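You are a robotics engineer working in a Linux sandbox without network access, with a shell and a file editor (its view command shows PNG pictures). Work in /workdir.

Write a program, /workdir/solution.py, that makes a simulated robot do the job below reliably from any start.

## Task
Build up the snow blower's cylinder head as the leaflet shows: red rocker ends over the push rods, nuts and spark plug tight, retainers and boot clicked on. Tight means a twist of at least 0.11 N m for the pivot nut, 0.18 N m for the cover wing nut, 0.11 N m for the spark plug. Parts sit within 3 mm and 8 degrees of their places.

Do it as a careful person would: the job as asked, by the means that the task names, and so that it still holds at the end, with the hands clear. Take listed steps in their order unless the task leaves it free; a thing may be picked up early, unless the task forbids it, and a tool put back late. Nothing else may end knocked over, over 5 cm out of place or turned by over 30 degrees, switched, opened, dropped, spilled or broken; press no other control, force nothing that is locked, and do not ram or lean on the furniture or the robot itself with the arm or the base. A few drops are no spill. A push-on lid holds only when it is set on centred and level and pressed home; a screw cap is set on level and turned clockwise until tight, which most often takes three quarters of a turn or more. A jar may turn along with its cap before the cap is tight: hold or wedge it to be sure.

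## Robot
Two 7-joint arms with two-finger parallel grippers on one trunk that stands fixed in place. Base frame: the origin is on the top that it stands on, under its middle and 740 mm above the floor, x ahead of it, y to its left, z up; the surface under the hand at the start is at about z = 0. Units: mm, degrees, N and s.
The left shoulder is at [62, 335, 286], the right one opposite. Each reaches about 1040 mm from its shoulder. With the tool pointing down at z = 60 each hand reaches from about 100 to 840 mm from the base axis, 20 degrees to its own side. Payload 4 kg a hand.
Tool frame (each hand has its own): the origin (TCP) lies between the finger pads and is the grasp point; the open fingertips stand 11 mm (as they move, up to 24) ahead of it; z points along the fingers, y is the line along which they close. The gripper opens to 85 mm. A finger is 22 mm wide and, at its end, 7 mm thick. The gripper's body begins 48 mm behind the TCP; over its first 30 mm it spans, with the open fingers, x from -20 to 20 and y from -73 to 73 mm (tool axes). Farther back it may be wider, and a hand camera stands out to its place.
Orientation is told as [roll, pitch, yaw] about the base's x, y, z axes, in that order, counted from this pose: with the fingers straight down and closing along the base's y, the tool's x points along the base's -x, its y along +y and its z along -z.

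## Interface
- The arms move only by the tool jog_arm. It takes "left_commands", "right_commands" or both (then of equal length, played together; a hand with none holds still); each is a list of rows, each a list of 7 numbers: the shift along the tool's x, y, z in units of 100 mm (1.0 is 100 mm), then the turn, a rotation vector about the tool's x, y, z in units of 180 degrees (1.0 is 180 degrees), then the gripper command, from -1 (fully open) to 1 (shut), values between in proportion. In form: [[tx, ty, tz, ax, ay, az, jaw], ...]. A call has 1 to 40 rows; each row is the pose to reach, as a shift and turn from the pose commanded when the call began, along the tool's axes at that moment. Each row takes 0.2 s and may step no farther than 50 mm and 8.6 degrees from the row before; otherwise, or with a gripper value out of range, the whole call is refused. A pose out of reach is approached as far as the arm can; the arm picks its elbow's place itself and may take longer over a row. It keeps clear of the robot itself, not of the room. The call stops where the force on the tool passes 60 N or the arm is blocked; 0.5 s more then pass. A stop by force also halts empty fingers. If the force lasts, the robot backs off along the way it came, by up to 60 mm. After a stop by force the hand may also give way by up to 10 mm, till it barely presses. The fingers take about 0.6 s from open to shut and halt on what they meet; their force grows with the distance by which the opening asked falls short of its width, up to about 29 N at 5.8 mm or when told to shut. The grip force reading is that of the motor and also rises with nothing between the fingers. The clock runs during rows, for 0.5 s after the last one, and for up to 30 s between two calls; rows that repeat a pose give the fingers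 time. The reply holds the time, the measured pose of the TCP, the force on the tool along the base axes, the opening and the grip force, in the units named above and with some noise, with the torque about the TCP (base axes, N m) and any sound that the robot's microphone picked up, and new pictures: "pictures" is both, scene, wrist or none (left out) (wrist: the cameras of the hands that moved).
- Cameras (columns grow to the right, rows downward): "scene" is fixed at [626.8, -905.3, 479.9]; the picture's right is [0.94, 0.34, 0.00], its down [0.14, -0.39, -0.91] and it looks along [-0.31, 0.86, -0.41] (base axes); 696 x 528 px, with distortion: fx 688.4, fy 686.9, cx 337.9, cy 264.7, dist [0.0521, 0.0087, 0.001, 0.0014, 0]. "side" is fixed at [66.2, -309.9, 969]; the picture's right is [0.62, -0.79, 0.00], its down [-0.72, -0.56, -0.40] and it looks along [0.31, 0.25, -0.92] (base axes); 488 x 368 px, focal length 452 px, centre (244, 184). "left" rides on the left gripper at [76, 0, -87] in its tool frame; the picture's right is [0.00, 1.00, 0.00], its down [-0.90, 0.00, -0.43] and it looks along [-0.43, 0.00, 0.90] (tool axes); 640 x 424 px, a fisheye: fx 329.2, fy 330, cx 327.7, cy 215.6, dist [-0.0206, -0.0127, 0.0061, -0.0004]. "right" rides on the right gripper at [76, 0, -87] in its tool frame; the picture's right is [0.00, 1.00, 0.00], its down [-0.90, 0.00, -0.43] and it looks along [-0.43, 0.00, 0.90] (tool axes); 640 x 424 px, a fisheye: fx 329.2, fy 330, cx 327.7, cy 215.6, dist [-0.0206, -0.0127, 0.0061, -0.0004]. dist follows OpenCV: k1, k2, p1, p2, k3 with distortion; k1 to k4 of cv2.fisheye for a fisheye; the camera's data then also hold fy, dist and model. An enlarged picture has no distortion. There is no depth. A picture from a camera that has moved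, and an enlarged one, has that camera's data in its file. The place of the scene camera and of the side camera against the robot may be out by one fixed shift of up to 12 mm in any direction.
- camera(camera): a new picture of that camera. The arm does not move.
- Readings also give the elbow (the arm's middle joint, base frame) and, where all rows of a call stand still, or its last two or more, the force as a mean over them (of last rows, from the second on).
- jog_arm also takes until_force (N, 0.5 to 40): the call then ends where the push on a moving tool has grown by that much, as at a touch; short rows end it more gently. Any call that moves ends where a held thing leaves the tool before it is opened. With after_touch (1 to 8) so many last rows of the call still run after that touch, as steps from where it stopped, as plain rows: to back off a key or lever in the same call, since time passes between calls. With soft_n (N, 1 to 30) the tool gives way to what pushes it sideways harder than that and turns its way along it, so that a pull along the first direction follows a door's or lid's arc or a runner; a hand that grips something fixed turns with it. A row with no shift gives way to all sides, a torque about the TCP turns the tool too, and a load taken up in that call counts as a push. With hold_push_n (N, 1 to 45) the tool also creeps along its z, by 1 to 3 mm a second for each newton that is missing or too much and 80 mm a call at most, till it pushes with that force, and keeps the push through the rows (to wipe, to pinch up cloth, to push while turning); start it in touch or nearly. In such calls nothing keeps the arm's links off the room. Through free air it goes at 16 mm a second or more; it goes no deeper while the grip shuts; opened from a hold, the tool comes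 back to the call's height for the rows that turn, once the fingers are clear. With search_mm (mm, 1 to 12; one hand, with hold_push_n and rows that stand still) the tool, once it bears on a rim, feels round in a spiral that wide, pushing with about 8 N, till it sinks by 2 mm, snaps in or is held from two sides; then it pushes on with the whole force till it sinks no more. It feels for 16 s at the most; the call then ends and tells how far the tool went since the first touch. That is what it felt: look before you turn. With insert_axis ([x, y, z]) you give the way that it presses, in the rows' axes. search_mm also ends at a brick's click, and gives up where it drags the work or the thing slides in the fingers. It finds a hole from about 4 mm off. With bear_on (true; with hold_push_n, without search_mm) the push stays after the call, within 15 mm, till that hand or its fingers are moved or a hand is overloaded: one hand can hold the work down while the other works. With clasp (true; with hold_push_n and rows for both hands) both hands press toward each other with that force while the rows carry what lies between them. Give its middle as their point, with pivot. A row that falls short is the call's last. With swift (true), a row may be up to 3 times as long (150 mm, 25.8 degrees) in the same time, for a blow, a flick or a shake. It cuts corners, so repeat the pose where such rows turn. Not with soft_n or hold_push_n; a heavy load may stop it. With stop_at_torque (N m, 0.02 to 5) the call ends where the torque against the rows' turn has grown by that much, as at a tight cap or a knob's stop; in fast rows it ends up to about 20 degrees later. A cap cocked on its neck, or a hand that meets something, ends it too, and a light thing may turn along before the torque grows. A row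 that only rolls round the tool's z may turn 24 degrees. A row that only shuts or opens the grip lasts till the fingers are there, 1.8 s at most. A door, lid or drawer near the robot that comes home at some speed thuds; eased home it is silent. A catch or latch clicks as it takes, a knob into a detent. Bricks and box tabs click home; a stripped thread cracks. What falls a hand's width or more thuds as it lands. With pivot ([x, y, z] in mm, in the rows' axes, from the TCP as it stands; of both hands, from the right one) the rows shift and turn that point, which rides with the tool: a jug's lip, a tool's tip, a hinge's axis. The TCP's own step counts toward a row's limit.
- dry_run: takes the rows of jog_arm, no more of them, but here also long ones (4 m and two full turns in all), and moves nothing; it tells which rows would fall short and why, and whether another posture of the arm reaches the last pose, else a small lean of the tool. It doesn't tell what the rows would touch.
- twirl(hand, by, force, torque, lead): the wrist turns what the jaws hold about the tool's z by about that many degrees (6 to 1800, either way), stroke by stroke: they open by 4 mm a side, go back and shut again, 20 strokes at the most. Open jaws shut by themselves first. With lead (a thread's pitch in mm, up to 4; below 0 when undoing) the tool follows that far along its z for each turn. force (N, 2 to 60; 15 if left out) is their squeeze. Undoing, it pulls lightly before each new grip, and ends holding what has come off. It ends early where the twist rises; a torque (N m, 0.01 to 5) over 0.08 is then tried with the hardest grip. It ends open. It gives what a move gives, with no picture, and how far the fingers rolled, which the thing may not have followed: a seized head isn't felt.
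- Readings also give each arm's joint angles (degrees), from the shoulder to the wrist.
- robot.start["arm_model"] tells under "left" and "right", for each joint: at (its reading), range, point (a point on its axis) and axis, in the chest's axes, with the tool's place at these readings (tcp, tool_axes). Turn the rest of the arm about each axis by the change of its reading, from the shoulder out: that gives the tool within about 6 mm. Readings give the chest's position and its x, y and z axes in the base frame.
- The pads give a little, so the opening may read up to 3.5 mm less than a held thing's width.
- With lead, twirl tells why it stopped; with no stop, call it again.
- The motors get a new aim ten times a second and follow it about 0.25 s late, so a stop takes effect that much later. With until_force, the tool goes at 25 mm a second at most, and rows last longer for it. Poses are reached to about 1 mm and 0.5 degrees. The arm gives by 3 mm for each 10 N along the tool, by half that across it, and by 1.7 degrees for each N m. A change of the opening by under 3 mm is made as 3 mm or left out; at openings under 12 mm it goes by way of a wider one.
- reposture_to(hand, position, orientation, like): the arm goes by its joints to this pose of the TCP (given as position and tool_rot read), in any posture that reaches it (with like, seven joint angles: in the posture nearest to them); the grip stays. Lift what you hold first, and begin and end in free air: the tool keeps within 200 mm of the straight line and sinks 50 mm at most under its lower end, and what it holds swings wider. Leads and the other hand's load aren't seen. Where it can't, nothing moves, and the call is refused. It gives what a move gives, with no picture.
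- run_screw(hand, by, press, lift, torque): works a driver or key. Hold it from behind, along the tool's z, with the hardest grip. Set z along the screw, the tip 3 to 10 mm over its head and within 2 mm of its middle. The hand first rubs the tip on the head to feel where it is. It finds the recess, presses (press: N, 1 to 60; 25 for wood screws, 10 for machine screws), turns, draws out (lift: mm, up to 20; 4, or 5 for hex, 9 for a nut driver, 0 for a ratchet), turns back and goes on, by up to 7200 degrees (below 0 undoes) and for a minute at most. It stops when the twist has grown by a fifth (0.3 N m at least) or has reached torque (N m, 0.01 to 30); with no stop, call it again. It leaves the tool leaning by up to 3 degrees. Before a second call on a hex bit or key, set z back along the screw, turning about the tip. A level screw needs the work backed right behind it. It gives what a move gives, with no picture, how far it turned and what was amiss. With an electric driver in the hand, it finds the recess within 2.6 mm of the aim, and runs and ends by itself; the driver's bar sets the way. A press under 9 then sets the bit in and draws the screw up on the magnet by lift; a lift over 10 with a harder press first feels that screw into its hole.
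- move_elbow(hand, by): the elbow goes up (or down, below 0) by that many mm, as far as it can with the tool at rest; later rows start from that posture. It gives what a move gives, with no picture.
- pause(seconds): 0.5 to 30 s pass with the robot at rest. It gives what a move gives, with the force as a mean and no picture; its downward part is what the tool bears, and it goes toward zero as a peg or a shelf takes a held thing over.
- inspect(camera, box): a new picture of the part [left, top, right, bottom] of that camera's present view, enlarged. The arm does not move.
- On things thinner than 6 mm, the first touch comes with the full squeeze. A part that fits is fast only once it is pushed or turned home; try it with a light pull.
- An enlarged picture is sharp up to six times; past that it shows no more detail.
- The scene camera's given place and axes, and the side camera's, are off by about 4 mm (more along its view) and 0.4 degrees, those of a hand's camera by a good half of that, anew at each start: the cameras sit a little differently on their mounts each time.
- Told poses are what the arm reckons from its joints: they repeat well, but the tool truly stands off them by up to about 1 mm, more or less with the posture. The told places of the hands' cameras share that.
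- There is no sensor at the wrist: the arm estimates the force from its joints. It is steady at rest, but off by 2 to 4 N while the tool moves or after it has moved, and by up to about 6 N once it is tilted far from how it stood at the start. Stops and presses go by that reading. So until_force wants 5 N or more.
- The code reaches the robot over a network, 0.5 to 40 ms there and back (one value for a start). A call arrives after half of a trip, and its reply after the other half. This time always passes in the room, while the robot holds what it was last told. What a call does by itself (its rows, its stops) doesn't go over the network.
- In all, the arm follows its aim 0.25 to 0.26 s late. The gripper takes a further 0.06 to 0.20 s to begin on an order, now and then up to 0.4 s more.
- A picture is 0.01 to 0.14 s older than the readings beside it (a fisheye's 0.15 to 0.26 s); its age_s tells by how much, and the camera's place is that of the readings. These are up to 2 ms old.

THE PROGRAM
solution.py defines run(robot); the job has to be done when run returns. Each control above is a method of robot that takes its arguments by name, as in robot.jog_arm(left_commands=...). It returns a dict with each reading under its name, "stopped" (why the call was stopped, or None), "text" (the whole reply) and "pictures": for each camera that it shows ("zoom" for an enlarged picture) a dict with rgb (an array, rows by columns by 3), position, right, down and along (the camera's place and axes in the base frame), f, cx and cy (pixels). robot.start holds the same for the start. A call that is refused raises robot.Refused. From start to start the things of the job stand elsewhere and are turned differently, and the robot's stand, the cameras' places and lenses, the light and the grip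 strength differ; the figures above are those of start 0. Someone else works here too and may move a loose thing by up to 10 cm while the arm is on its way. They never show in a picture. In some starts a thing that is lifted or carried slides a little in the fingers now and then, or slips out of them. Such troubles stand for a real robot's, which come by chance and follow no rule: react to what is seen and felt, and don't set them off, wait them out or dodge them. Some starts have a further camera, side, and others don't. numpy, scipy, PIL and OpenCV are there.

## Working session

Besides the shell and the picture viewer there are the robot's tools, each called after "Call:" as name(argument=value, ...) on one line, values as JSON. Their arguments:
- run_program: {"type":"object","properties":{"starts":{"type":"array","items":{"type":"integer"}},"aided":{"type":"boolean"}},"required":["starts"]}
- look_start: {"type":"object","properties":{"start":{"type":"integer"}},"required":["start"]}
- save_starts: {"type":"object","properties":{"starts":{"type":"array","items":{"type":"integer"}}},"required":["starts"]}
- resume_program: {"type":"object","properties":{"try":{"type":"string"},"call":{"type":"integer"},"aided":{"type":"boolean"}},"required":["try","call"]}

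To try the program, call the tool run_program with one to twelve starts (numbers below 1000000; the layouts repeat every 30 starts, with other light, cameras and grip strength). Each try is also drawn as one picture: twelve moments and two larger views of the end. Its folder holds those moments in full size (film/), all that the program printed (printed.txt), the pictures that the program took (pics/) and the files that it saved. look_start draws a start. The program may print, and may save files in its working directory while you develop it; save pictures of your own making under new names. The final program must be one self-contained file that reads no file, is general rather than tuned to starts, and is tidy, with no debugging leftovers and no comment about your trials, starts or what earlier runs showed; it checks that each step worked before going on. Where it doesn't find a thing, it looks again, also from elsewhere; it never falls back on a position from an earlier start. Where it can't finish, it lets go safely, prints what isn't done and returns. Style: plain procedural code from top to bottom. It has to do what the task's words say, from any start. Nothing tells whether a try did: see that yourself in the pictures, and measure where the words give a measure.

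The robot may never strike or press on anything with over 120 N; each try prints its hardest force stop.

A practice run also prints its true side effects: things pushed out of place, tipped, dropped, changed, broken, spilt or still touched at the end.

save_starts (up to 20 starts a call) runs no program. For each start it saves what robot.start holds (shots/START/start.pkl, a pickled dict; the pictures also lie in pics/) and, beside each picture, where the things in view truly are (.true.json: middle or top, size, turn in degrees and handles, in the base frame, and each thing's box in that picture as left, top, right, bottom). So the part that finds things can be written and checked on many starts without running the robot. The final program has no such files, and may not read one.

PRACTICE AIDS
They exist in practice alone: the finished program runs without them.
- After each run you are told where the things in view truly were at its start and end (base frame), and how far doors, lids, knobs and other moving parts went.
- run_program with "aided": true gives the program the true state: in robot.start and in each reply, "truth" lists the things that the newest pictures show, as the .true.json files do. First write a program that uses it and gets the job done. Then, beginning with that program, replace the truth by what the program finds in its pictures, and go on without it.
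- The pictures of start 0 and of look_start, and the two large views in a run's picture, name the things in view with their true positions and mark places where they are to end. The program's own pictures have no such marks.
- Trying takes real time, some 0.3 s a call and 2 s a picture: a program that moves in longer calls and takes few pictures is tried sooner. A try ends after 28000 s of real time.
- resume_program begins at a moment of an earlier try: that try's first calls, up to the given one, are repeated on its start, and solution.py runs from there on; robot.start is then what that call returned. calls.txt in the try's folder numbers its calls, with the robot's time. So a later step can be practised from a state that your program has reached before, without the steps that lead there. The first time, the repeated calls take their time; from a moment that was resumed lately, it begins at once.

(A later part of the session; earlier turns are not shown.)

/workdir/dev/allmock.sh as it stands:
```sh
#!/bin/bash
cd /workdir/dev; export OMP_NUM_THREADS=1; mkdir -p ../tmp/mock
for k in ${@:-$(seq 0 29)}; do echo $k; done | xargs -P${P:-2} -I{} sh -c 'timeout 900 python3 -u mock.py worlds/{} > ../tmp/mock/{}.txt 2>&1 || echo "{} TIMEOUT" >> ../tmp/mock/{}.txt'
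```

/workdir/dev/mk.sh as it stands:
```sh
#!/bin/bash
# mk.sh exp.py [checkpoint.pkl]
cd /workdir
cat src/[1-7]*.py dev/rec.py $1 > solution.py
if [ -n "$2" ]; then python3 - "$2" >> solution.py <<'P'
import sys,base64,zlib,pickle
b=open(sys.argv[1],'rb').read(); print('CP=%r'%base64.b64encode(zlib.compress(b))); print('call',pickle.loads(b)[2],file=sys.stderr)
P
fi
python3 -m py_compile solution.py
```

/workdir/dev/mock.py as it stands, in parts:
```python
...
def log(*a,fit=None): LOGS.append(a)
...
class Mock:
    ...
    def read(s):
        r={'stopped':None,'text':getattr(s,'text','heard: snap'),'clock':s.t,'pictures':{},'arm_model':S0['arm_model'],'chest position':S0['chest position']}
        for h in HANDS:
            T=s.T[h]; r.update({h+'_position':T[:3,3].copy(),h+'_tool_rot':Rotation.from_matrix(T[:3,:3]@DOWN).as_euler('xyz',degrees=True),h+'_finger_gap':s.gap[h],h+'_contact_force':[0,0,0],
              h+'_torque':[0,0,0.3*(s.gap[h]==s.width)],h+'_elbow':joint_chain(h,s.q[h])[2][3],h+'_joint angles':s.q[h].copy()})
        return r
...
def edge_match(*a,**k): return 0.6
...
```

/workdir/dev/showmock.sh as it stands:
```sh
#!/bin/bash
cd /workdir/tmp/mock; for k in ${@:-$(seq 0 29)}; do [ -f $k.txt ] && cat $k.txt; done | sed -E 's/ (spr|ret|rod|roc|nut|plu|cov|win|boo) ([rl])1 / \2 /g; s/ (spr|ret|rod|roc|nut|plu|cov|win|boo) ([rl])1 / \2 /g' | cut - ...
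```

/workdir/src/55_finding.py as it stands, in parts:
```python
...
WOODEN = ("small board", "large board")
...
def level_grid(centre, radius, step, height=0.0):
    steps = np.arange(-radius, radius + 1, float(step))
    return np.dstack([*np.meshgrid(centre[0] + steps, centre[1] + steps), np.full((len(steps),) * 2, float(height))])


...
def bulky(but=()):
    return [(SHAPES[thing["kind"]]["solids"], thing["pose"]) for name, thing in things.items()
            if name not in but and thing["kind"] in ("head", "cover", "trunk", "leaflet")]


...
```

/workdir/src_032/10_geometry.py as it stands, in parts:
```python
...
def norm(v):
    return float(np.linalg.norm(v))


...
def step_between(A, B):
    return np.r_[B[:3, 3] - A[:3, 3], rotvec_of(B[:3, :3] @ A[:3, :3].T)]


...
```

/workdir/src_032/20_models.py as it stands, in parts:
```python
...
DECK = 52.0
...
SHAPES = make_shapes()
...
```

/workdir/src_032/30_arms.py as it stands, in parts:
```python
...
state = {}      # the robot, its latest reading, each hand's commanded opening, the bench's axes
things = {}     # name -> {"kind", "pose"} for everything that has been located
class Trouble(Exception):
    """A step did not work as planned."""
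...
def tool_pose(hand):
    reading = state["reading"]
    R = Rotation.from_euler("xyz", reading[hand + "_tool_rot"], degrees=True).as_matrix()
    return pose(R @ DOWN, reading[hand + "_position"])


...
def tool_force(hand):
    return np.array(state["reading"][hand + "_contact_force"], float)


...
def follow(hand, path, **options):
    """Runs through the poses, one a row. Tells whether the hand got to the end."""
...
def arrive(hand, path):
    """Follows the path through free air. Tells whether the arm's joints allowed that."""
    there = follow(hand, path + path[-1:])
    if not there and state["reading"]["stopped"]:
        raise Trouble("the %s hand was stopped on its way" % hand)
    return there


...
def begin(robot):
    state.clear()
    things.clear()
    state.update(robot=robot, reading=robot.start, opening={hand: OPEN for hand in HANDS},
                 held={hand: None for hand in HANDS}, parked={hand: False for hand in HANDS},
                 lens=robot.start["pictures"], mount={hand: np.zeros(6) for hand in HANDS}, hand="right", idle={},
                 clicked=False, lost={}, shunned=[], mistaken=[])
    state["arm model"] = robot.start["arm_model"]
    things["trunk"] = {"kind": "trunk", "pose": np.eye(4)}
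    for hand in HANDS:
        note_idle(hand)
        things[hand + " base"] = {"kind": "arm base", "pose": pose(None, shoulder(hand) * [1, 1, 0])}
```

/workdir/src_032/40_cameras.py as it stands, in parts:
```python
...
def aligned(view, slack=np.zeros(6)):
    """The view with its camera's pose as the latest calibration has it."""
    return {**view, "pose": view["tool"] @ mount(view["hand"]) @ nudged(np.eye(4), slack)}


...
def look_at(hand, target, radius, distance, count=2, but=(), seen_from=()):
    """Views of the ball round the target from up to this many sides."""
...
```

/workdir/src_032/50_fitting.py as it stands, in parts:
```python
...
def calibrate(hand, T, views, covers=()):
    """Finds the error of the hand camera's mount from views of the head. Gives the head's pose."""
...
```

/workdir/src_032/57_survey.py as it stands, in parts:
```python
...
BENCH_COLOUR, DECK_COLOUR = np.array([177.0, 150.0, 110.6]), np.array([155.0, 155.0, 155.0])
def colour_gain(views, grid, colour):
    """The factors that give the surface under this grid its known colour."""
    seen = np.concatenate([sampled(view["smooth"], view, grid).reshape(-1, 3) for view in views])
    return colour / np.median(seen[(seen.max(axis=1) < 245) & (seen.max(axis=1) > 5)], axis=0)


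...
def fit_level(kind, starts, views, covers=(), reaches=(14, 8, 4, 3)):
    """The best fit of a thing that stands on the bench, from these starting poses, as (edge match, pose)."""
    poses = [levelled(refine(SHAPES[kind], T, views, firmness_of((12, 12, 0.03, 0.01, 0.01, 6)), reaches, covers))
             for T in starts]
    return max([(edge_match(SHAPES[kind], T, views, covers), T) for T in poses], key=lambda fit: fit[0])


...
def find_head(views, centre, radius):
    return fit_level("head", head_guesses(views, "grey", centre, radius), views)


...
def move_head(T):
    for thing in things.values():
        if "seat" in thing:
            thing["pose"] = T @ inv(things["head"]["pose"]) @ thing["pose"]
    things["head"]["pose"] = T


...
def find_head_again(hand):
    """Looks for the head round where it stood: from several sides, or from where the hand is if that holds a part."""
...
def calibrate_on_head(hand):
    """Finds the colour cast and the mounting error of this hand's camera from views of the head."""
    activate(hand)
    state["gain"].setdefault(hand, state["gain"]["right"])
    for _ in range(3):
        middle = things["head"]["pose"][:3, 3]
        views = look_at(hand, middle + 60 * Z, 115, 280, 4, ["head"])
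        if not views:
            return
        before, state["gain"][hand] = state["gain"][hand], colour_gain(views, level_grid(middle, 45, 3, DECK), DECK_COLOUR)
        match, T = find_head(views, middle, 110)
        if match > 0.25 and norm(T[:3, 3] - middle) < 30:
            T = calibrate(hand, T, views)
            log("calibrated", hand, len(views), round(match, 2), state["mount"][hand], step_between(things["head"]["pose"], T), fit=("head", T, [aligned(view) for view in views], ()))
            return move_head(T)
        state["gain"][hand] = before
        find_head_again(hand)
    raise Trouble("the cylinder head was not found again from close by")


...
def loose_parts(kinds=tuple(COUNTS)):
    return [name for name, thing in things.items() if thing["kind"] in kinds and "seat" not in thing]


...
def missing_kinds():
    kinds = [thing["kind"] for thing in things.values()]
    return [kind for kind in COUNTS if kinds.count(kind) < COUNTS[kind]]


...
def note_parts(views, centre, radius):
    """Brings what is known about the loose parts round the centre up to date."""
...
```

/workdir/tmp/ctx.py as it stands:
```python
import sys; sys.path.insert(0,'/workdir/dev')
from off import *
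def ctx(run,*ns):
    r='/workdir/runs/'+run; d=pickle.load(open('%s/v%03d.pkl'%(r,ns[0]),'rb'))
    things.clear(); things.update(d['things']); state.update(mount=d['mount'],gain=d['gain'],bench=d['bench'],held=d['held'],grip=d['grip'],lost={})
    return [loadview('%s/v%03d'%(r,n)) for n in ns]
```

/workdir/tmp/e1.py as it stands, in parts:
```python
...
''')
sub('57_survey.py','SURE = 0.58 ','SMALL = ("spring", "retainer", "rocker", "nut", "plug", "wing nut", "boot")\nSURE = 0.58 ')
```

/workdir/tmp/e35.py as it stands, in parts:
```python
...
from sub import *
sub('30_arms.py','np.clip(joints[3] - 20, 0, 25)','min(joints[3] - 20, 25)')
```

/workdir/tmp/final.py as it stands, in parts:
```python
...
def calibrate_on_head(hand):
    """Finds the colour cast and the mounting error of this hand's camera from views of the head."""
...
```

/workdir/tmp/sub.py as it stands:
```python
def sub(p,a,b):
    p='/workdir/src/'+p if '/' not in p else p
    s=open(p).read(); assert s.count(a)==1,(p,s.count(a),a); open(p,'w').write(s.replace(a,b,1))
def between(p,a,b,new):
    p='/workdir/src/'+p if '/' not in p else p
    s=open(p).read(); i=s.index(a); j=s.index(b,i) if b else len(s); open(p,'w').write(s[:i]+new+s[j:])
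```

```bash
cd /workdir; cat src/60_planning.py
```

```text
# --------------------------------------------------------------------------------------
# Planning a move: a grasp, and where the part goes with it (to its seat, or down again on the bench)
# --------------------------------------------------------------------------------------

ROUND = ("spring", "retainer", "rod", "nut", "plug", "boot")
REVERSIBLE = ("spring", "rod")

# Where the pads may bear: the closing axis (None: any across z), the width, the two ends of the
# line of contact, and whether the part can be fitted in that grip.
GRIPS = {
    "spring": [(None, 20, -10 * Z, 10 * Z, True), (Z, 22, -8 * X, 8 * X, False), (Z, 22, -8 * Y, 8 * Y, False)],
    "retainer": [(None, 22, -3.5 * Z, 3.5 * Z, True), (Z, 8, -9 * X, 9 * X, False), (Z, 8, -9 * Y, 9 * Y, False)],
    "rod": [(None, 6, 12 * Z, 31 * Z, True), (None, 6, -12 * Z, -31 * Z, True), (None, 6, -10 * Z, 10 * Z, False),
            (Z, 66.4, -2 * X, 2 * X, False)],
    "rocker": [(X, 12, (0, 19, -2.5), (0, 35, -2.5), True), (X, 10, (0, -19, -3.5), (0, -35, -4.5), True),
               (X, 13.7, (0, -11, -1), (0, 11, -1), False), (Z, 11, (0, -11, -1), (0, 11, -1), False),
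               (Y, 72, (-4.5, 0, -4.2), (4.5, 0, -4.2), False)],
    "nut": [(None, 16.6, -6 * Z, 6 * Z, True), (Z, 13, -7 * X, 7 * X, False), (Z, 13, -7 * Y, 7 * Y, False)],
    "plug": [(None, 12, -3 * Z, 20 * Z, True), (Z, 59.6, -2.4 * X, 2.4 * X, False), (Z, 59.6, -2.4 * Y, 2.4 * Y, False)],
    "cover": [(None, 29.6, 28 * Z, 39 * Z, True)],
    "wing nut": [(Y, 16, -8.5 * Z, 0.5 * Z, True), (X, 37.4, 1 * Z, 8 * Z, True),
                 (Y, 4, (15, 0, -1), (15, 0, 8), False), (Y, 4, (-15, 0, -1), (-15, 0, 8), False)],
    "boot": [(None, 20, -8 * Z, 16 * Z, True)],
}
LEAN = {"retainer": 35, "nut": 24, "spring": 14, "rocker": 20, "wing nut": 10}   # a part rights itself from this lean
FIT_TILT = {"rod": 50}     # how far the tool may stand off the part's axis while the part is fitted
PAD_PLACES = np.array([(across, depth) for across in (0, -4, 4, -8, 8) for depth in (-6, -3, -1.5, 0, 1.5, 3, 5, 8)])
KNOWN_GRASPS = {}


def closing_axes(axis, P):
    """The directions in the part's frame along which the fingers might close."""
    if axis is not None:
        return [axis, -axis]
    level = np.cross(P[2, :3], Z)
    level = unit(level) if norm(level) > 0.15 else X
    return [turn(Z * azimuth) @ level for azimuth in range(0, 360, 15)]


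def grasps(kind, P):
    """Grasps of a part at the pose P, the firmest first. Their pose is the tool's, in the part's frame."""
    key = (kind, *P[2].round(3))
    if key not in KNOWN_GRASPS:
        KNOWN_GRASPS[key] = sorted(list_grasps(kind, P), key=lambda grasp: -grasp["merit"])
    return KNOWN_GRASPS[key]


def list_grasps(kind, P):
    found = []
    for axis, width, one_end, other_end, fits in GRIPS[kind]:
        line = np.linspace(one_end, other_end, 21)
        tips = np.array([(x, y * (width / 2 + 13), fingertip(width)) for x in (-11, 11) for y in (-1, 1)])
        for y in closing_axes(axis, P):
            if abs(y @ P[2, :3]) > 0.72:
                continue
            down = -Z if abs(y[2]) < 0.5 else unit(y * (y @ P[2, :3]) - P[2, :3])
            for swing in np.arange(-180, 180, 7.5):
                z = turn(y * swing) @ down
                tilt = angle(z, -P[2, :3])
                if tilt > 57:
                    continue
                R = np.column_stack([np.cross(y, z), y, z])
                middles = np.c_[PAD_PLACES[:, 0], 0 * PAD_PLACES[:, 0], fingertip(width) - PAD_PLACES[:, 1]]
                on_pad = middles[:, None] + (line - line[10]) @ R
                covered = ((np.abs(on_pad[..., 0]) < 10.5) & (on_pad[..., 2] < fingertip(width) - 0.8)).mean(axis=1)
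                length = covered * norm(line[-1] - line[0])
                origins = line[10] - middles @ R.T
                low = apply(P, origins)[:, 2] + (tips @ R.T @ P[2, :3]).min()
                family = (width, *line[10], *np.round(R, 2).ravel())
                for i in np.flatnonzero((length > 3.9) & (low > 0.9)):
                    merit = (min(length[i], 11) * 0.5 + 2 * covered[i] - 0.2 * abs(PAD_PLACES[i, 0]) - (tilt / 30) ** 2
                             - 4 * abs(y @ P[2, :3]) - 0.05 * abs(PAD_PLACES[i, 1] - 3))
                    found.append({"pose": pose(R, origins[i]), "width": width, "fits": fits, "merit": merit,
                                  "family": family, "off axis": angle(z, -Z)})
    return found


def access(hand, T, width, cloud, sideways=True, spare=(12, 7), lift=12):
    """How the hand gets to the pose T from above: the room there, the fingers' opening and the poses on the way down."""
    near = cloud[np.linalg.norm(cloud - T[:3, 3], axis=1) < 125]
    room, opening = max([(min(finger_clearance(T, width, opening, near), 4) + 0.1 * (opening - width), opening)
                         for opening in np.minimum(OPEN, np.add(width, spare)).tolist()])
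    room -= 0.1 * (opening - width)
    if room < 0.8 or palm_clearance(T, cloud) < 6:
        return None
    for back in (0, 50, 110) if sideways and T[2, 2] > -0.98 else (0,):
        raised = shifted(T, Z * lift)
        turn_up = shifted(raised, -T[:3, 2] * back)
        way = straight(T, raised, 6) + straight(raised, turn_up, 17)
        way += straight(turn_up, shifted(turn_up, Z * max(20, CRUISE - turn_up[2, 3])), 20)
        if all(finger_clearance(A, width, opening, cloud) > min(room - 0.3, 3) and palm_clearance(A, cloud) > 6
               and reach_margin(hand, A) > -2 for A in way) and can_follow(hand, [T] + way, best_posture(hand, T)):
            return {"room": room, "opening": opening,
                    "way": [shifted(turn_up, Z * max(0, 33 - back)), raised, T]}
    return None


def within_reach(hand, T):
    if reach_margin(hand, T) < 3 or arm_clearance(hand, T) < 0:
        return False
    joints = best_posture(hand, T)
    return elbow_room(hand, joints) > 65 and (joints[5] < 28 or abs(joints[6]) < 160)


def can_work_at(hand, point):
    """Whether the hand can stand upright at this point."""
    return any(within_reach(hand, rolled(hand, point, -Z, roll)) for roll in (0, -90, 90))


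def is_easy(hand, T):
    """Whether the hand can come down to this pose from high above, well inside its joints' ranges."""
    return (within_reach(hand, T) and not among(T, state["shunned"], 60, 20)
            and all((np.abs(best_posture(hand, shifted(T, Z * lift))) < JOINT_LIMITS - 6).all() for lift in (0, 110, 220)))


def awkwardness(hand, T):
    """How near the arm comes to its limits at this pose; 0 at best."""
    return (abs(roll_of(hand, T)) / 150 + max(0, 20 - reach_margin(hand, T)) / 12
            + np.maximum(0, np.abs(best_posture(hand, T))[[0, 3, 4, 6]] - (100, 130, 100, 125)) @ (1 / 25, 1 / 12, 1 / 30, 1 / 25))


def seat_for(hand, name, grasp, seats):
    """The best way to bring the part to one of its seats in this grasp."""
    kind = things[name]["kind"]
    flip = FLIP if kind in REVERSIBLE and grasp["pose"][2, 2] > 0 else np.eye(4)
    if not grasp["fits"] or angle((flip @ grasp["pose"])[:3, 2], -Z) > FIT_TILT.get(kind, 0) + 0.5:
        return None
    cloud = obstacles([name], seats[0][:3, 3], 260)
    options = []
    for seat in seats:
        T = seat @ flip @ grasp["pose"]
        if within_reach(hand, T) and finger_clearance(T, grasp["width"], grasp["width"] + 7, cloud) > 0.8:
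            options.append((min(finger_clearance(T, grasp["width"], grasp["width"] + 12, cloud), 5)
                            - 1.6 * awkwardness(hand, T), seat @ flip, T))
    for _, seat, T in sorted(options, key=lambda option: -option[0]):
        entry = access(hand, T, grasp["width"], cloud, sideways=False)
        if entry:
            return {**entry, "pose": seat, "seated": True}
    return None


def openness(name, points, overhang=False):
    """For places on the bench: the height of the surface, the room round them, and how good they are for this part.

    With overhang, only places just inside a board's edge count, where a lying rod's end can be taken at a slant."""
    cloud = obstacles([name])
    level, room = np.zeros(len(points)), cKDTree(cloud[cloud[:, 2] > 14, :2]).query(points[:, :2])[0]
    beyond = np.min([(np.abs(apply(inv(things[board]["pose"]), points)[:, :2]) - SHAPES[board]["corners"][:, :2].max(axis=0))
                     .max(axis=1) for board in WOODEN], axis=0)
    level[beyond < 0] = 11.8
    room = room * (np.abs(beyond + 12) < 2) if overhang else np.minimum(room, np.where(beyond < 0, -2.2 * beyond, beyond + 5))
    low_parts = [thing["pose"][:2, 3] for other_name, thing in things.items() if other_name not in (name, *WOODEN)]
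    room = np.minimum(room, cKDTree(low_parts).query(points[:, :2])[0] - 10)
    tall = cKDTree(cloud[cloud[:, 2] > 85, :2]).query(points[:, :2])[0]
    return level, room, np.minimum(room, 65) + np.minimum(tall, 170) / 4


def free_spots(name, hands, overhang=False):
    """Open, level places on the bench or the boards where one of these hands can handle the part, the best first."""
    step = 4 if overhang else 20
    grid = apply(state["bench"], [(x, y, 0) for x in range(-130, 620, step) for y in range(-190, 130, step)])
    grid[:, 2], room, merit = openness(name, grid, overhang)
    spots = []
    for i in np.argsort(np.linalg.norm(grid - things[name]["pose"][:3, 3], axis=1) / 15 - merit):
        if (len(spots) < 7 and room[i] > max(34, SHAPES[things[name]["kind"]]["radius"] + 8)
                and all(norm(grid[i] - spot) > 70 for spot in spots)
                and (overhang or any(can_work_at(hand, grid[i] + 35 * Z) for hand in hands))):
            spots.append(grid[i])
    return spots


def rests_for(kind, grasp, moves):
    """Poses over the origin in which the part can be let go from this grasp, each with the pose it then settles in.

    Each of the moves that are to follow, bar the last, can turn the part by a quarter."""
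    z = grasp["pose"][:3, 2]
    ups = [Z, -Z] if kind in REVERSIBLE or moves > 2 and kind not in ("plug", "cover") else [Z]
    if moves > 1 or kind == "rod":
        ups += {"rocker": [X, -X], "wing nut": [Y, -Y], "cover": []}.get(kind, [unit(-z * (1, 1, 0))] if abs(z[2]) < 0.99 else [])
    rests = []
    for up in ups:
        if kind == "rod" and abs(up[2]) > 0.5 or angle(up, -z) > 57 + LEAN.get(kind, 0):
            continue
        lean = min(LEAN.get(kind, 0) if abs(up[2]) > 0.5 else 10, max(0, angle(up, -z) - 30)) * (kind in LEAN)
        held, settled = [pose(turn_between(u, Z)) for u in (turn(unit(np.cross(up, -z)) * lean) @ up, up)]
        held, settled = [shifted(P, -Z * lowest(kind, P)) for P in (held, settled)]
        low = apply(held @ grasp["pose"], finger_hull(grasp["width"], grasp["width"] + 7)["corners"])[:, 2].min()
        if 1.3 - low < (5 if kind == "rocker" else 2.5 if kind in LEAN else 0.3) and angle(up, -z) - lean < 57.5:
            rests.append((shifted(held, Z * max(0, 1.3 - low)), settled))
    return rests


def rest_for(hand, name, grasp, seats, moves, memo):
    """A way to set the part down from this grasp, so that this many more moves bring it to its seat."""
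    kind, G = things[name]["kind"], grasp["pose"]
    for held, settled in rests_for(kind, grasp, moves):
        places = [(number, upright(*spot, yaw)) for number, (spot, _) in enumerate(memo["spots"]) for yaw in range(0, 360, 20)]
        places = [(awkwardness(hand, place @ held @ G) + 0.2 * number, number, place) for number, place in places
                  if within_reach(hand, place @ held @ G)]
        for _, number, place in sorted(places, key=lambda option: option[0]):
            P = place @ settled
            key = (number, moves, *np.round(P[:3, 2] * 2), *np.round(P[:3, 1] * 2 * (kind not in ROUND)))
            entry = (memo.get(key, True) and memo["tries"] > 0 and is_easy(hand, place @ held @ G)
                     and access(hand, place @ held @ G, grasp["width"], memo["spots"][number][1]))
            if entry and key not in memo:
                memo[key] = any(move_by(either, name, P, seats, moves, memo, 1) for either in (hand, other(hand)))
                memo["tries"] -= not memo[key]
            if entry and memo[key]:
                return {**entry, "pose": place @ held, "settled": P, "seated": False}
    return None


def move_by(hand, name, P, seats, moves, memo, choices=6):
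    """The first of this many moves that bring the part from the pose P to its seat."""
    kind = things[name]["kind"]
    cloud = obstacles([name], P[:3, 3])
    own = SHAPES[kind]["cloud"]
    best, tried = {"merit": -np.inf}, {}
    for grasp in grasps(kind, P) if moves > 1 or hand in memo["fitters"] else ():
        G, width = grasp["pose"], grasp["width"]
        if grasp["merit"] + 3.3 < best["merit"] or choices == 0:
            break
        off_axis = min(grasp["off axis"], 180 - grasp["off axis"]) if kind in REVERSIBLE else grasp["off axis"]
        if moves == 1 and (not grasp["fits"] or off_axis > FIT_TILT.get(kind, 0) + 0.5) or tried.get(grasp["family"], 0) > 3:
            continue
        if moves > 1 and not rests_for(kind, grasp, moves - 1) or among(P @ G, things[name]["failed"], 12, 20):
            continue
        if grasp["family"] not in tried:
            tried[grasp["family"]] = 0 if within_reach(hand, P @ G) and palm_clearance(P @ G, cloud) > 0 else 9
        merit = grasp["merit"] - awkwardness(hand, P @ G)
        pick = tried[grasp["family"]] < 9 and merit + 3.3 > best["merit"] and access(hand, P @ G, width, cloud)
        if not pick or hull_distance(finger_hull(pick["opening"], pick["opening"]), apply(inv(G), own)) < 1.5:
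            continue
        merit += min(pick["room"], 3.5)
        if merit <= best["merit"]:
            continue
        place = seat_for(hand, name, grasp, seats) if moves == 1 else rest_for(hand, name, grasp, seats, moves - 1, memo)
        tried[grasp["family"]] += 1
        if place:
            choices -= 1
            best = max(best, {"hand": hand, "grasp": grasp, "pick": pick, "place": place, "moves": moves,
                              "merit": merit - awkwardness(hand, place["way"][-1])}, key=lambda move: move["merit"])
    return best if "hand" in best else None


def plan_move(name, seats, hands):
    kind = things[name]["kind"]
    heights = {round(grasp["pose"][2, 3]) for grasp in grasps(kind, seats[0]) if grasp["fits"] and grasp["off axis"] < 0.5}
    fitters = [hand for hand in hands if kind == "rod" or any(can_work_at(hand, seats[0][:3, 3] + Z * z) for z in heights)]
    memo = {"fitters": fitters, "spots": [(spot, obstacles([name], spot)) for spot in free_spots(name, fitters, kind == "rod")]}
    for moves in (1, 2, 3, 4):
        plans = []
        for hand in hands:
            if plans and max(awkwardness(hands[0], plans[0][end]["way"][-1]) for end in ("pick", "place")) < 2.5:
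                break
            memo["tries"] = 25
            plans += filter(None, [move_by(hand, name, things[name]["pose"], seats, moves, memo)])
        if plans:
            return max(plans, key=lambda plan: plan["merit"])
    return None


# --------------------------------------------------------------------------------------
# Planning a push, for a part that lies where no grasp will do
# --------------------------------------------------------------------------------------


def push_ends(name):
    """The shifts along the bench that are free and take the part to a more open place, the best first."""
    T, kind = things[name]["pose"], things[name]["kind"]
    points = apply(T, SHAPES[kind]["cloud"][::3])
    bodies = [(body, inv(thing["pose"])) for other_name, thing in things.items() for body in SHAPES[thing["kind"]]["solids"]
              if other_name != name and norm(thing["pose"][:3, 3] - T[:3, 3]) < SHAPES[thing["kind"]]["radius"] + 110]
    shifts = []
    for heading in range(0, 360, 15):
        for length in range(10, 71, 10):
            shift = length * turn(Z * heading) @ X
            if any(inside(body, apply(to_body, points + shift), 2.5).any() for body, to_body in bodies):
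                break
            shifts += [shift] * (length > 10)
    merit = openness(name, T[:3, 3] + np.array([0 * X, *shifts]))[2]
    return [shifts[i] for i in np.argsort(-merit[1:]) if merit[1 + i] > merit[0] + 3]


def push_starts(name, R, direction, on_top):
    """Tool poses with the shut fingertips just behind the part, or else resting on top of it."""
    points = apply(things[name]["pose"], SHAPES[things[name]["kind"]]["cloud"])
    hull = finger_hull(0, 0)
    corners = hull["corners"] @ R.T
    nose = corners[corners[:, 2] < corners[:, 2].min() + (1 if on_top else 4)].mean(axis=0)
    if on_top:
        top = points[points[:, 2] > points[:, 2].max() - 1]
        return [pose(R, 0.4 * top.mean(axis=0) + 0.6 * top[np.argmin(top @ R[:, 2])] - nose)]
    starts, across = [], np.cross(Z, direction)
    square = max(abs(R[:, 0] @ direction), abs(R[:, 1] @ direction), R[:, 2] @ direction + 0.3) > 0.9
    for height in (2.5, 7, 14.3):
        for aside in (0, 7) if square and points[:, 2].min() < height < points[:, 2].max() - 4.5 else ():
            behind = points[points[:, 2] > height + 2].mean(axis=0) - aside * across * np.sign(R[:, 2] @ across)
            T = pose(R, (behind - nose) * (1, 1, 0) + Z * (height - corners[:, 2].min()))
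            while hull_distance(hull, apply(inv(T), points)) < 3:
                T = shifted(T, -1.5 * direction)
            starts.append(T)
    return starts


def plan_push(name, on_top):
    """A push with the fingertips, as the hand, its way to the start and its pose at the end."""
    middle = things[name]["pose"][:3, 3]
    others = obstacles([name], middle)
    cloud = others if on_top else obstacles((), middle)
    turns = [turn(Z * yaw) @ turn(Y * tilt) @ turn(Z * spin) @ DOWN for tilt in (0, 25, 35, 45)
             for yaw in range(0, 360, 15) for spin in (range(0, 360, 45 if on_top else 90) if tilt else (0,))]
    stances = [(hand, R, awkwardness(hand, T) + angle(R[:, 2], -Z) / 25) for hand in HANDS for R in turns
               for T in [pose(R, middle - R[:, 2] * 25)] if within_reach(hand, T) and palm_clearance(T, others) > -10]
    entries = {}
    for shift in push_ends(name):
        direction = unit(shift)
        heading = tuple(direction.round(2))
        for i in np.argsort([cost - 3 * min(0, R[:, 2] @ direction) for _, R, cost in stances]):
            hand, R, _ = stances[i]
            if (heading, i) not in entries:
                entries[heading, i] = [access(hand, T, 0, cloud, spare=(0,), lift=5) for T in push_starts(name, R, direction, on_top)
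                                       if within_reach(hand, T) and not among(T, things[name]["failed"], 12, 20)]
            for way in [entry["way"] for entry in entries[heading, i] if entry]:
                end = shifted(way[-1], shift + 3 * direction)
                if (within_reach(hand, end) and access(hand, end, 0, others, spare=(0,))
                        and all(room_round(T, 0, 0, others) > 1.2 and palm_clearance(T, others) > 6
                                for T in straight(way[-1], end, 8))):
                    return hand, way, end, on_top
    return None
```

```bash
cd /workdir; export OMP_NUM_THREADS=1; cat > tmp/e4.py <<'E'
from sub import *
between('57_survey.py','    for _ in range(3):\n        middle = things["head"]["pose"][:3, 3]\n        views = look_at(hand, middle + 60 * Z, 115, 280, 4','    raise Trouble("the cylinder head was not found again','''    for least in (0.47, 0.43, 0.35):
        middle = things["head"]["pose"][:3, 3]
        views = look_at(hand, middle + 60 * Z, 115, 280, 4, ["head"])
        if not views:
            return
        before, state["gain"][hand] = state["gain"][hand], colour_gain(views, level_grid(middle, 45, 3, DECK), DECK_COLOUR)
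        T = calibrate(hand, find_head(views, middle, 110)[1], views)
        match = edge_match(SHAPES["head"], T, [aligned(view) for view in views])
        log("calibrated", hand, len(views), round(match, 2), state["mount"][hand], step_between(things["head"]["pose"], T), fit=("head", T, [aligned(view) for view in views], ()))
        if match > least and norm(T[:3, 3] - middle) < 30:
            return move_head(T)
        state["gain"][hand], state["mount"][hand] = before, np.zeros(6)
        find_head_again(hand)
''')
sub('30_arms.py','''    there = follow(hand, path + path[-1:])
    if not there and state["reading"]["stopped"]:
''','''    there = follow(hand, path + path[-1:])
    bumped = norm(tool_force(hand)) > 20 or "force" in (state["reading"]["stopped"] or "")
    state["bumped"] += [tool_pose(hand)[:3, 3]] * bumped
    if bumped or not there and state["reading"]["stopped"]:
''')
sub('30_arms.py','shunned=[], mistaken=[])','shunned=[], bumped=[], mistaken=[])')
sub('60_planning.py','''                and all(norm(grid[i] - spot) > 70 for spot in spots)
''','''                and all(norm(grid[i] - spot) > 70 for spot in spots)
                and all(norm((grid[i] - place)[:2]) > 110 for place in state["bumped"])
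''')
E
PYTHONPATH=tmp python3 tmp/e4.py; grep -h "^red" runs/032_start{236,219}/log.txt runs/030_start171/log.txt runs/024_start112/log.txt | tr '\n' ' '; echo; grep -h "^red" runs/0{24,25,30,31,32}_*/log.txt | tr -d '[],' | awk '{m=0; for(i=2;i<=NF;i++) if($i>m) m=$i; print m}' | sort -n | head -20 | tr '\n' ' '; echo; grep -h "^standing rod" runs/0{30,31,32}_*/log.txt | awk '{print $(NF-3)}' | grep -v '\[' | sort -n | tr '\n' ' ' | cut -c1-700; echo; python3 - <<'E'
import glob,re,numpy as np,collections
c=collections.Counter(); st=collections.Counter()
for f in glob.glob('/workdir/runs/0[23][0-9]_*/log.txt'):
    if f.split('/')[3][:3] not in('025','030','031','032') or '236' in f: continue
    L=open(f).read().split('\n')
    for i,l in enumerate(L):
        m=re.search(r"^#\d+ jog_arm \w+ (\{.*?\}).* F \[(.*?)\]",l)
        if m:
            F=np.linalg.norm(eval(m.group(2)))
            if F>12 and 'until' not in m.group(1) and 'hold' not in m.group(1) and not L[i+1].startswith(('press','stroke')) and not L[i+2].startswith('stroke'): print(f.split('/')[3],l[:200]); 
        for s in re.findall(r"'stopped[^']*'",l): st[re.sub(r'\d+','N',s)[:150]]+=1
print(st)
E
grep -n "state.update\|begin(" dev/mock.py | head
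```

```text
red [1.0] red [0.99] red [1.0] red [1.0] red [0.89] red [0.87] 
0.87 0.89 0.92 0.94 0.94 0.97 0.98 0.99 0.99 0.99 0.99 0.99 0.99 0.99 0.99 0.99 0.99 0.99 0.99 0.99 
0.15 0.23 0.57 0.57 0.58 0.6 0.6 0.61 0.61 0.61 0.61 0.61 0.62 0.62 0.62 0.62 0.62 0.63 0.64 0.64 0.64 0.64 0.64 0.64 0.65 0.65 0.65 0.65 0.65 0.66 0.67 0.67 0.68 0.68 0.68 0.69 0.69 0.69 0.69 0.7 0.71 0.71 0.72 0.73 0.74 0.75 

Counter({"'stopped in row N (right hand): TOUCH'": 389, "'stopped in row N (right hand): the torque grew by the amount asked; the commanded pose is now the measured one'": 110, "'stopped in row N (right hand): it sank and bears again, or is held from two sides; the commanded pose is now the measured one'": 62, "'stopped in row N (left hand): TOUCH'": 34, "'stopped in row N (right hand): the held thing left the tool; the commanded pose is now the measured one'": 21, "'stopped in row N (left hand): the arm was blocked (upper arm on something outside); the commanded pose is now the measured one'": 7, "'stopped in row N (left hand): it sank and bears again, or is held from two sides; the commanded pose is now the measured one'": 7, "'stopped in row N (left hand): the held thing left the tool; the commanded pose is now the measured one'": 6, "'stopped in row N (left hand): the arm was blocked; the commanded pose is now the measured one'": 2, "'stopped in row N (left hand): the torque grew by the amount asked; the commanded pose is now the measured one'": 2, "'stopped in row N (right hand): the force on the tool passed its limit at N N (the readings are from after the stop); the commanded pose is now the me": 1, "'stopped (right hand): the held thing left the tool; the commanded pose is now the measured one'": 1})
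89:    R=Mock({'right':rolled('right',np.array([330.,-300,330]),-Z,0),'left':rolled('left',shoulder('left')+330*turn(Z*-50)@X+40*Z,-Z,0)}); begin(R)
```

```bash
cd /workdir; export OMP_NUM_THREADS=1; cat > tmp/e5.py <<'E'
from sub import *
sub('30_arms.py','''bumped = norm(tool_force(hand)) > 20 or "force" in (state["reading"]["stopped"] or "")''','''bumped = norm(tool_force(hand)) > 20 or not there and "force" in str(state["reading"]["stopped"])''')
E
PYTHONPATH=tmp python3 tmp/e5.py; cat > tmp/expo.py <<'E'
import sys; sys.path.insert(0,'/workdir/tmp')
from ctx import *
import re, off
LOGS=[]; off.log=lambda *a,**k:LOGS.append(a)
def relit(v,k,noise=0):
    rgb=np.clip(v['rgb']*k+np.random.default_rng(0).normal(0,1,v['rgb'].shape)*noise,0,255).astype(np.uint8)
    return {**{a:b for a,b in v.items() if a!='maps'},'rgb':rgb,'smooth':cv2.GaussianBlur(rgb.astype(np.float32),(0,0),0.8)}
levels=eval(sys.argv[1])
for run in sys.argv[2:]:
    L=open('/workdir/runs/%s/log.txt'%run).read().split('\n'); last=[]; pairs=[]
    for l in L[:200]:
        m=re.search(r'inspect -> v(\d+)',l)
        if m: last.append(int(m.group(1)))
        if l.startswith('board') and len(pairs)<2: pairs.append(last[-2:])
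    res=[]
    for g in [None]+levels:
        V=[ctx(run,*p) for p in pairs[::-1]][::-1]; state['mistaken']=[]; LOGS.clear()
        k=1 if g is None else state['gain']['right'][0]/g; state['gain']={'right':state['gain']['right']/k}
        for views,b in zip(V,WOODEN):
            views=[relit(v,k) for v in views]
            things[b]['pose']=fit_level(b,[things[b]['pose']],views,bulky())[1]
            note_parts(views,things[b]['pose'][:3,3],190)
        found=[(things[n]['kind'],things[n]['pose'][:3,3]) for n in loose_parts()]
        cov=[float(a[2].max()) for a in LOGS if a[0]=='alike' and a[1]=='cover']
        if g is None: base=found; res.append('%d miss %s cov %s'%(len(found),missing_kinds(),cov))
        else: res.append('%.2f: lost %s extra %s cov %s'%(g,[k for k,p in base if not any(k==k2 and norm(p-q)<8 for k2,q in found)],[k for k,p in found if not any(k==k2 and norm(p-q)<8 for k2,q in base)],cov))
    print(run,' | '.join(res),flush=True)
E
(timeout 570 python3 tmp/expo.py '[0.75,0.65]' 032_start236 032_start219 024_start112 030_start171 032_start210 032_start211 032_start215 032_start217 032_start218 032_start221 032_start224 > tmp/c1.txt 2>&1 & timeout 570 python3 tmp/expo.py '[0.75,0.65]' 031_start184 031_start190 031_start193 031_start198 031_start199 031_start200 031_start203 031_start204 031_start205 031_start207 031_start208 > tmp/c2.txt 2>&1; wait); cat tmp/c1.txt tmp/c2.txt
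```

```text
032_start236 14 miss [] cov [0.6] | 0.75: lost [] extra [] cov [0.55] | 0.65: lost ['cover'] extra [] cov []
032_start219 14 miss [] cov [0.7] | 0.75: lost [] extra [] cov [0.6] | 0.65: lost ['rod', 'cover'] extra [] cov []
024_start112 14 miss [] cov [0.73] | 0.75: lost ['cover', 'plug'] extra [] cov [0.42] | 0.65: lost ['cover', 'plug'] extra [] cov []
030_start171 14 miss [] cov [0.75] | 0.75: lost ['cover'] extra [] cov [] | 0.65: lost ['cover', 'wing nut'] extra [] cov []
032_start210 14 miss [] cov [0.85] | 0.75: lost [] extra [] cov [0.68] | 0.65: lost ['cover', 'wing nut'] extra ['wing nut'] cov []
032_start211 14 miss [] cov [0.74] | 0.75: lost [] extra [] cov [0.72] | 0.65: lost ['cover'] extra [] cov [0.5, 0.16]
032_start215 14 miss [] cov [0.78] | 0.75: lost ['nut'] extra ['nut'] cov [0.68] | 0.65: lost ['cover'] extra [] cov []
032_start217 14 miss [] cov [0.74] | 0.75: lost [] extra [] cov [0.74] | 0.65: lost [] extra [] cov [0.59]
032_start218 14 miss [] cov [0.72] | 0.75: lost [] extra [] cov [0.65] | 0.65: lost ['cover'] extra [] cov []
032_start221 14 miss [] cov [0.69] | 0.75: lost [] extra [] cov [0.5] | 0.65: lost ['cover'] extra [] cov []
032_start224 14 miss [] cov [0.78] | 0.75: lost [] extra [] cov [0.74] | 0.65: lost [] extra [] cov [0.6]
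031_start184 14 miss [] cov [0.82] | 0.75: lost [] extra [] cov [0.68] | 0.65: lost ['cover'] extra [] cov []
031_start190 14 miss [] cov [0.68] | 0.75: lost ['boot'] extra ['boot'] cov [0.56] | 0.65: lost ['cover'] extra [] cov []
031_start193 14 miss [] cov [0.74] | 0.75: lost [] extra [] cov [0.52] | 0.65: lost ['cover', 'boot'] extra [] cov []
031_start198 14 miss [] cov [0.72] | 0.75: lost ['cover'] extra [] cov [0.44] | 0.65: lost ['cover'] extra [] cov []
031_start199 14 miss [] cov [0.7] | 0.75: lost [] extra [] cov [0.53] | 0.65: lost ['cover'] extra [] cov []
031_start200 14 miss [] cov [0.72] | 0.75: lost [] extra [] cov [0.53] | 0.65: lost ['cover'] extra [] cov []
031_start203 14 miss [] cov [0.82] | 0.75: lost [] extra [] cov [0.38, 0.51] | 0.65: lost ['cover'] extra [] cov []
031_start204 14 miss [] cov [0.77] | 0.75: lost [] extra [] cov [0.56] | 0.65: lost ['cover'] extra [] cov []
031_start205 14 miss [] cov [0.74] | 0.75: lost ['cover'] extra [] cov [0.44, 0.17] | 0.65: lost ['cover'] extra [] cov []
031_start207 14 miss [] cov [0.8] | 0.75: lost [] extra [] cov [0.72] | 0.65: lost ['cover'] extra [] cov []
031_start208 14 miss [] cov [0.74] | 0.75: lost [] extra [] cov [0.71] | 0.65: lost ['nut', 'cover'] extra ['nut'] cov [0.37]
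```

```bash
cd /workdir; export OMP_NUM_THREADS=1; dev/allmock.sh 5 26; dev/showmock.sh 5 26; cat > tmp/t.py <<'E'
import sys; sys.path.insert(0,'/workdir/tmp')
from ctx import *
import off
for run,hand,ns in (('032_start236','right',(8,9,10,11)),('030_start163','right',(8,9,10,11))):
    views=ctx(run,*ns); off.activate=lambda h:None; off.look_at=lambda *a,**k:views
    calibrate_on_head(hand); print(state['mount'],state['gain'],things['head']['pose'][:3,3])
E
python3 tmp/t.py | cut -c1-250; python3 dev/clean.py tmp/final.py; dev/mk.sh dev/full.py
```

```text
5  r spr l2>r1 r r r r r r nut r1[84] nut r1[84] plu r2>r1[296] r win r1[296] boo r3>r2>r1 t 904 pics 156 unw 8 elbow 141 {}
26  r r ret r2>l1>l3>r2>r1~ ret r2>r1 r r r r nut r1[84] nut r2>r1[80] plu r3>r2>r1[296] r win r1[296] boo r3>l2>r1 t 1130 pics 186 unw 10 elbow 155 {}
calibrated right 4 0.59 [-2.22  0.66 -4.3   0.25 -0.13  0.1 ] [-1.39 -0.18  0.    0.    0.    0.06]
{'left': array([-0.38, -0.84, -1.34,  0.2 ,  0.07, -0.13]), 'right': array([-2.22,  0.66, -4.3 ,  0.25, -0.13,  0.1 ])} {'right': array([0.77, 0.81, 0.88]), 'left': array([0.92, 0.94, 1.01])} [ 357.86 -173.42    0.  ]
calibrated right 4 0.6 [-2.85 -0.98  0.75 -0.02 -0.16 -0.01] [ 0.49 -0.22  0.    0.    0.   -0.01]
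{'left': array([-1.15,  1.92,  1.5 , -0.11, -0.09, -0.3 ]), 'right': array([-2.85, -0.98,  0.75, -0.02, -0.16, -0.01])} {'right': array([0.93, 0.96, 0.99]), 'left': array([0.86, 0.85, 0.86])} [283.22 -99.22   0.  ]
unused top-level []
undefined []
2621 lines; longest 134 over 130: 5
```

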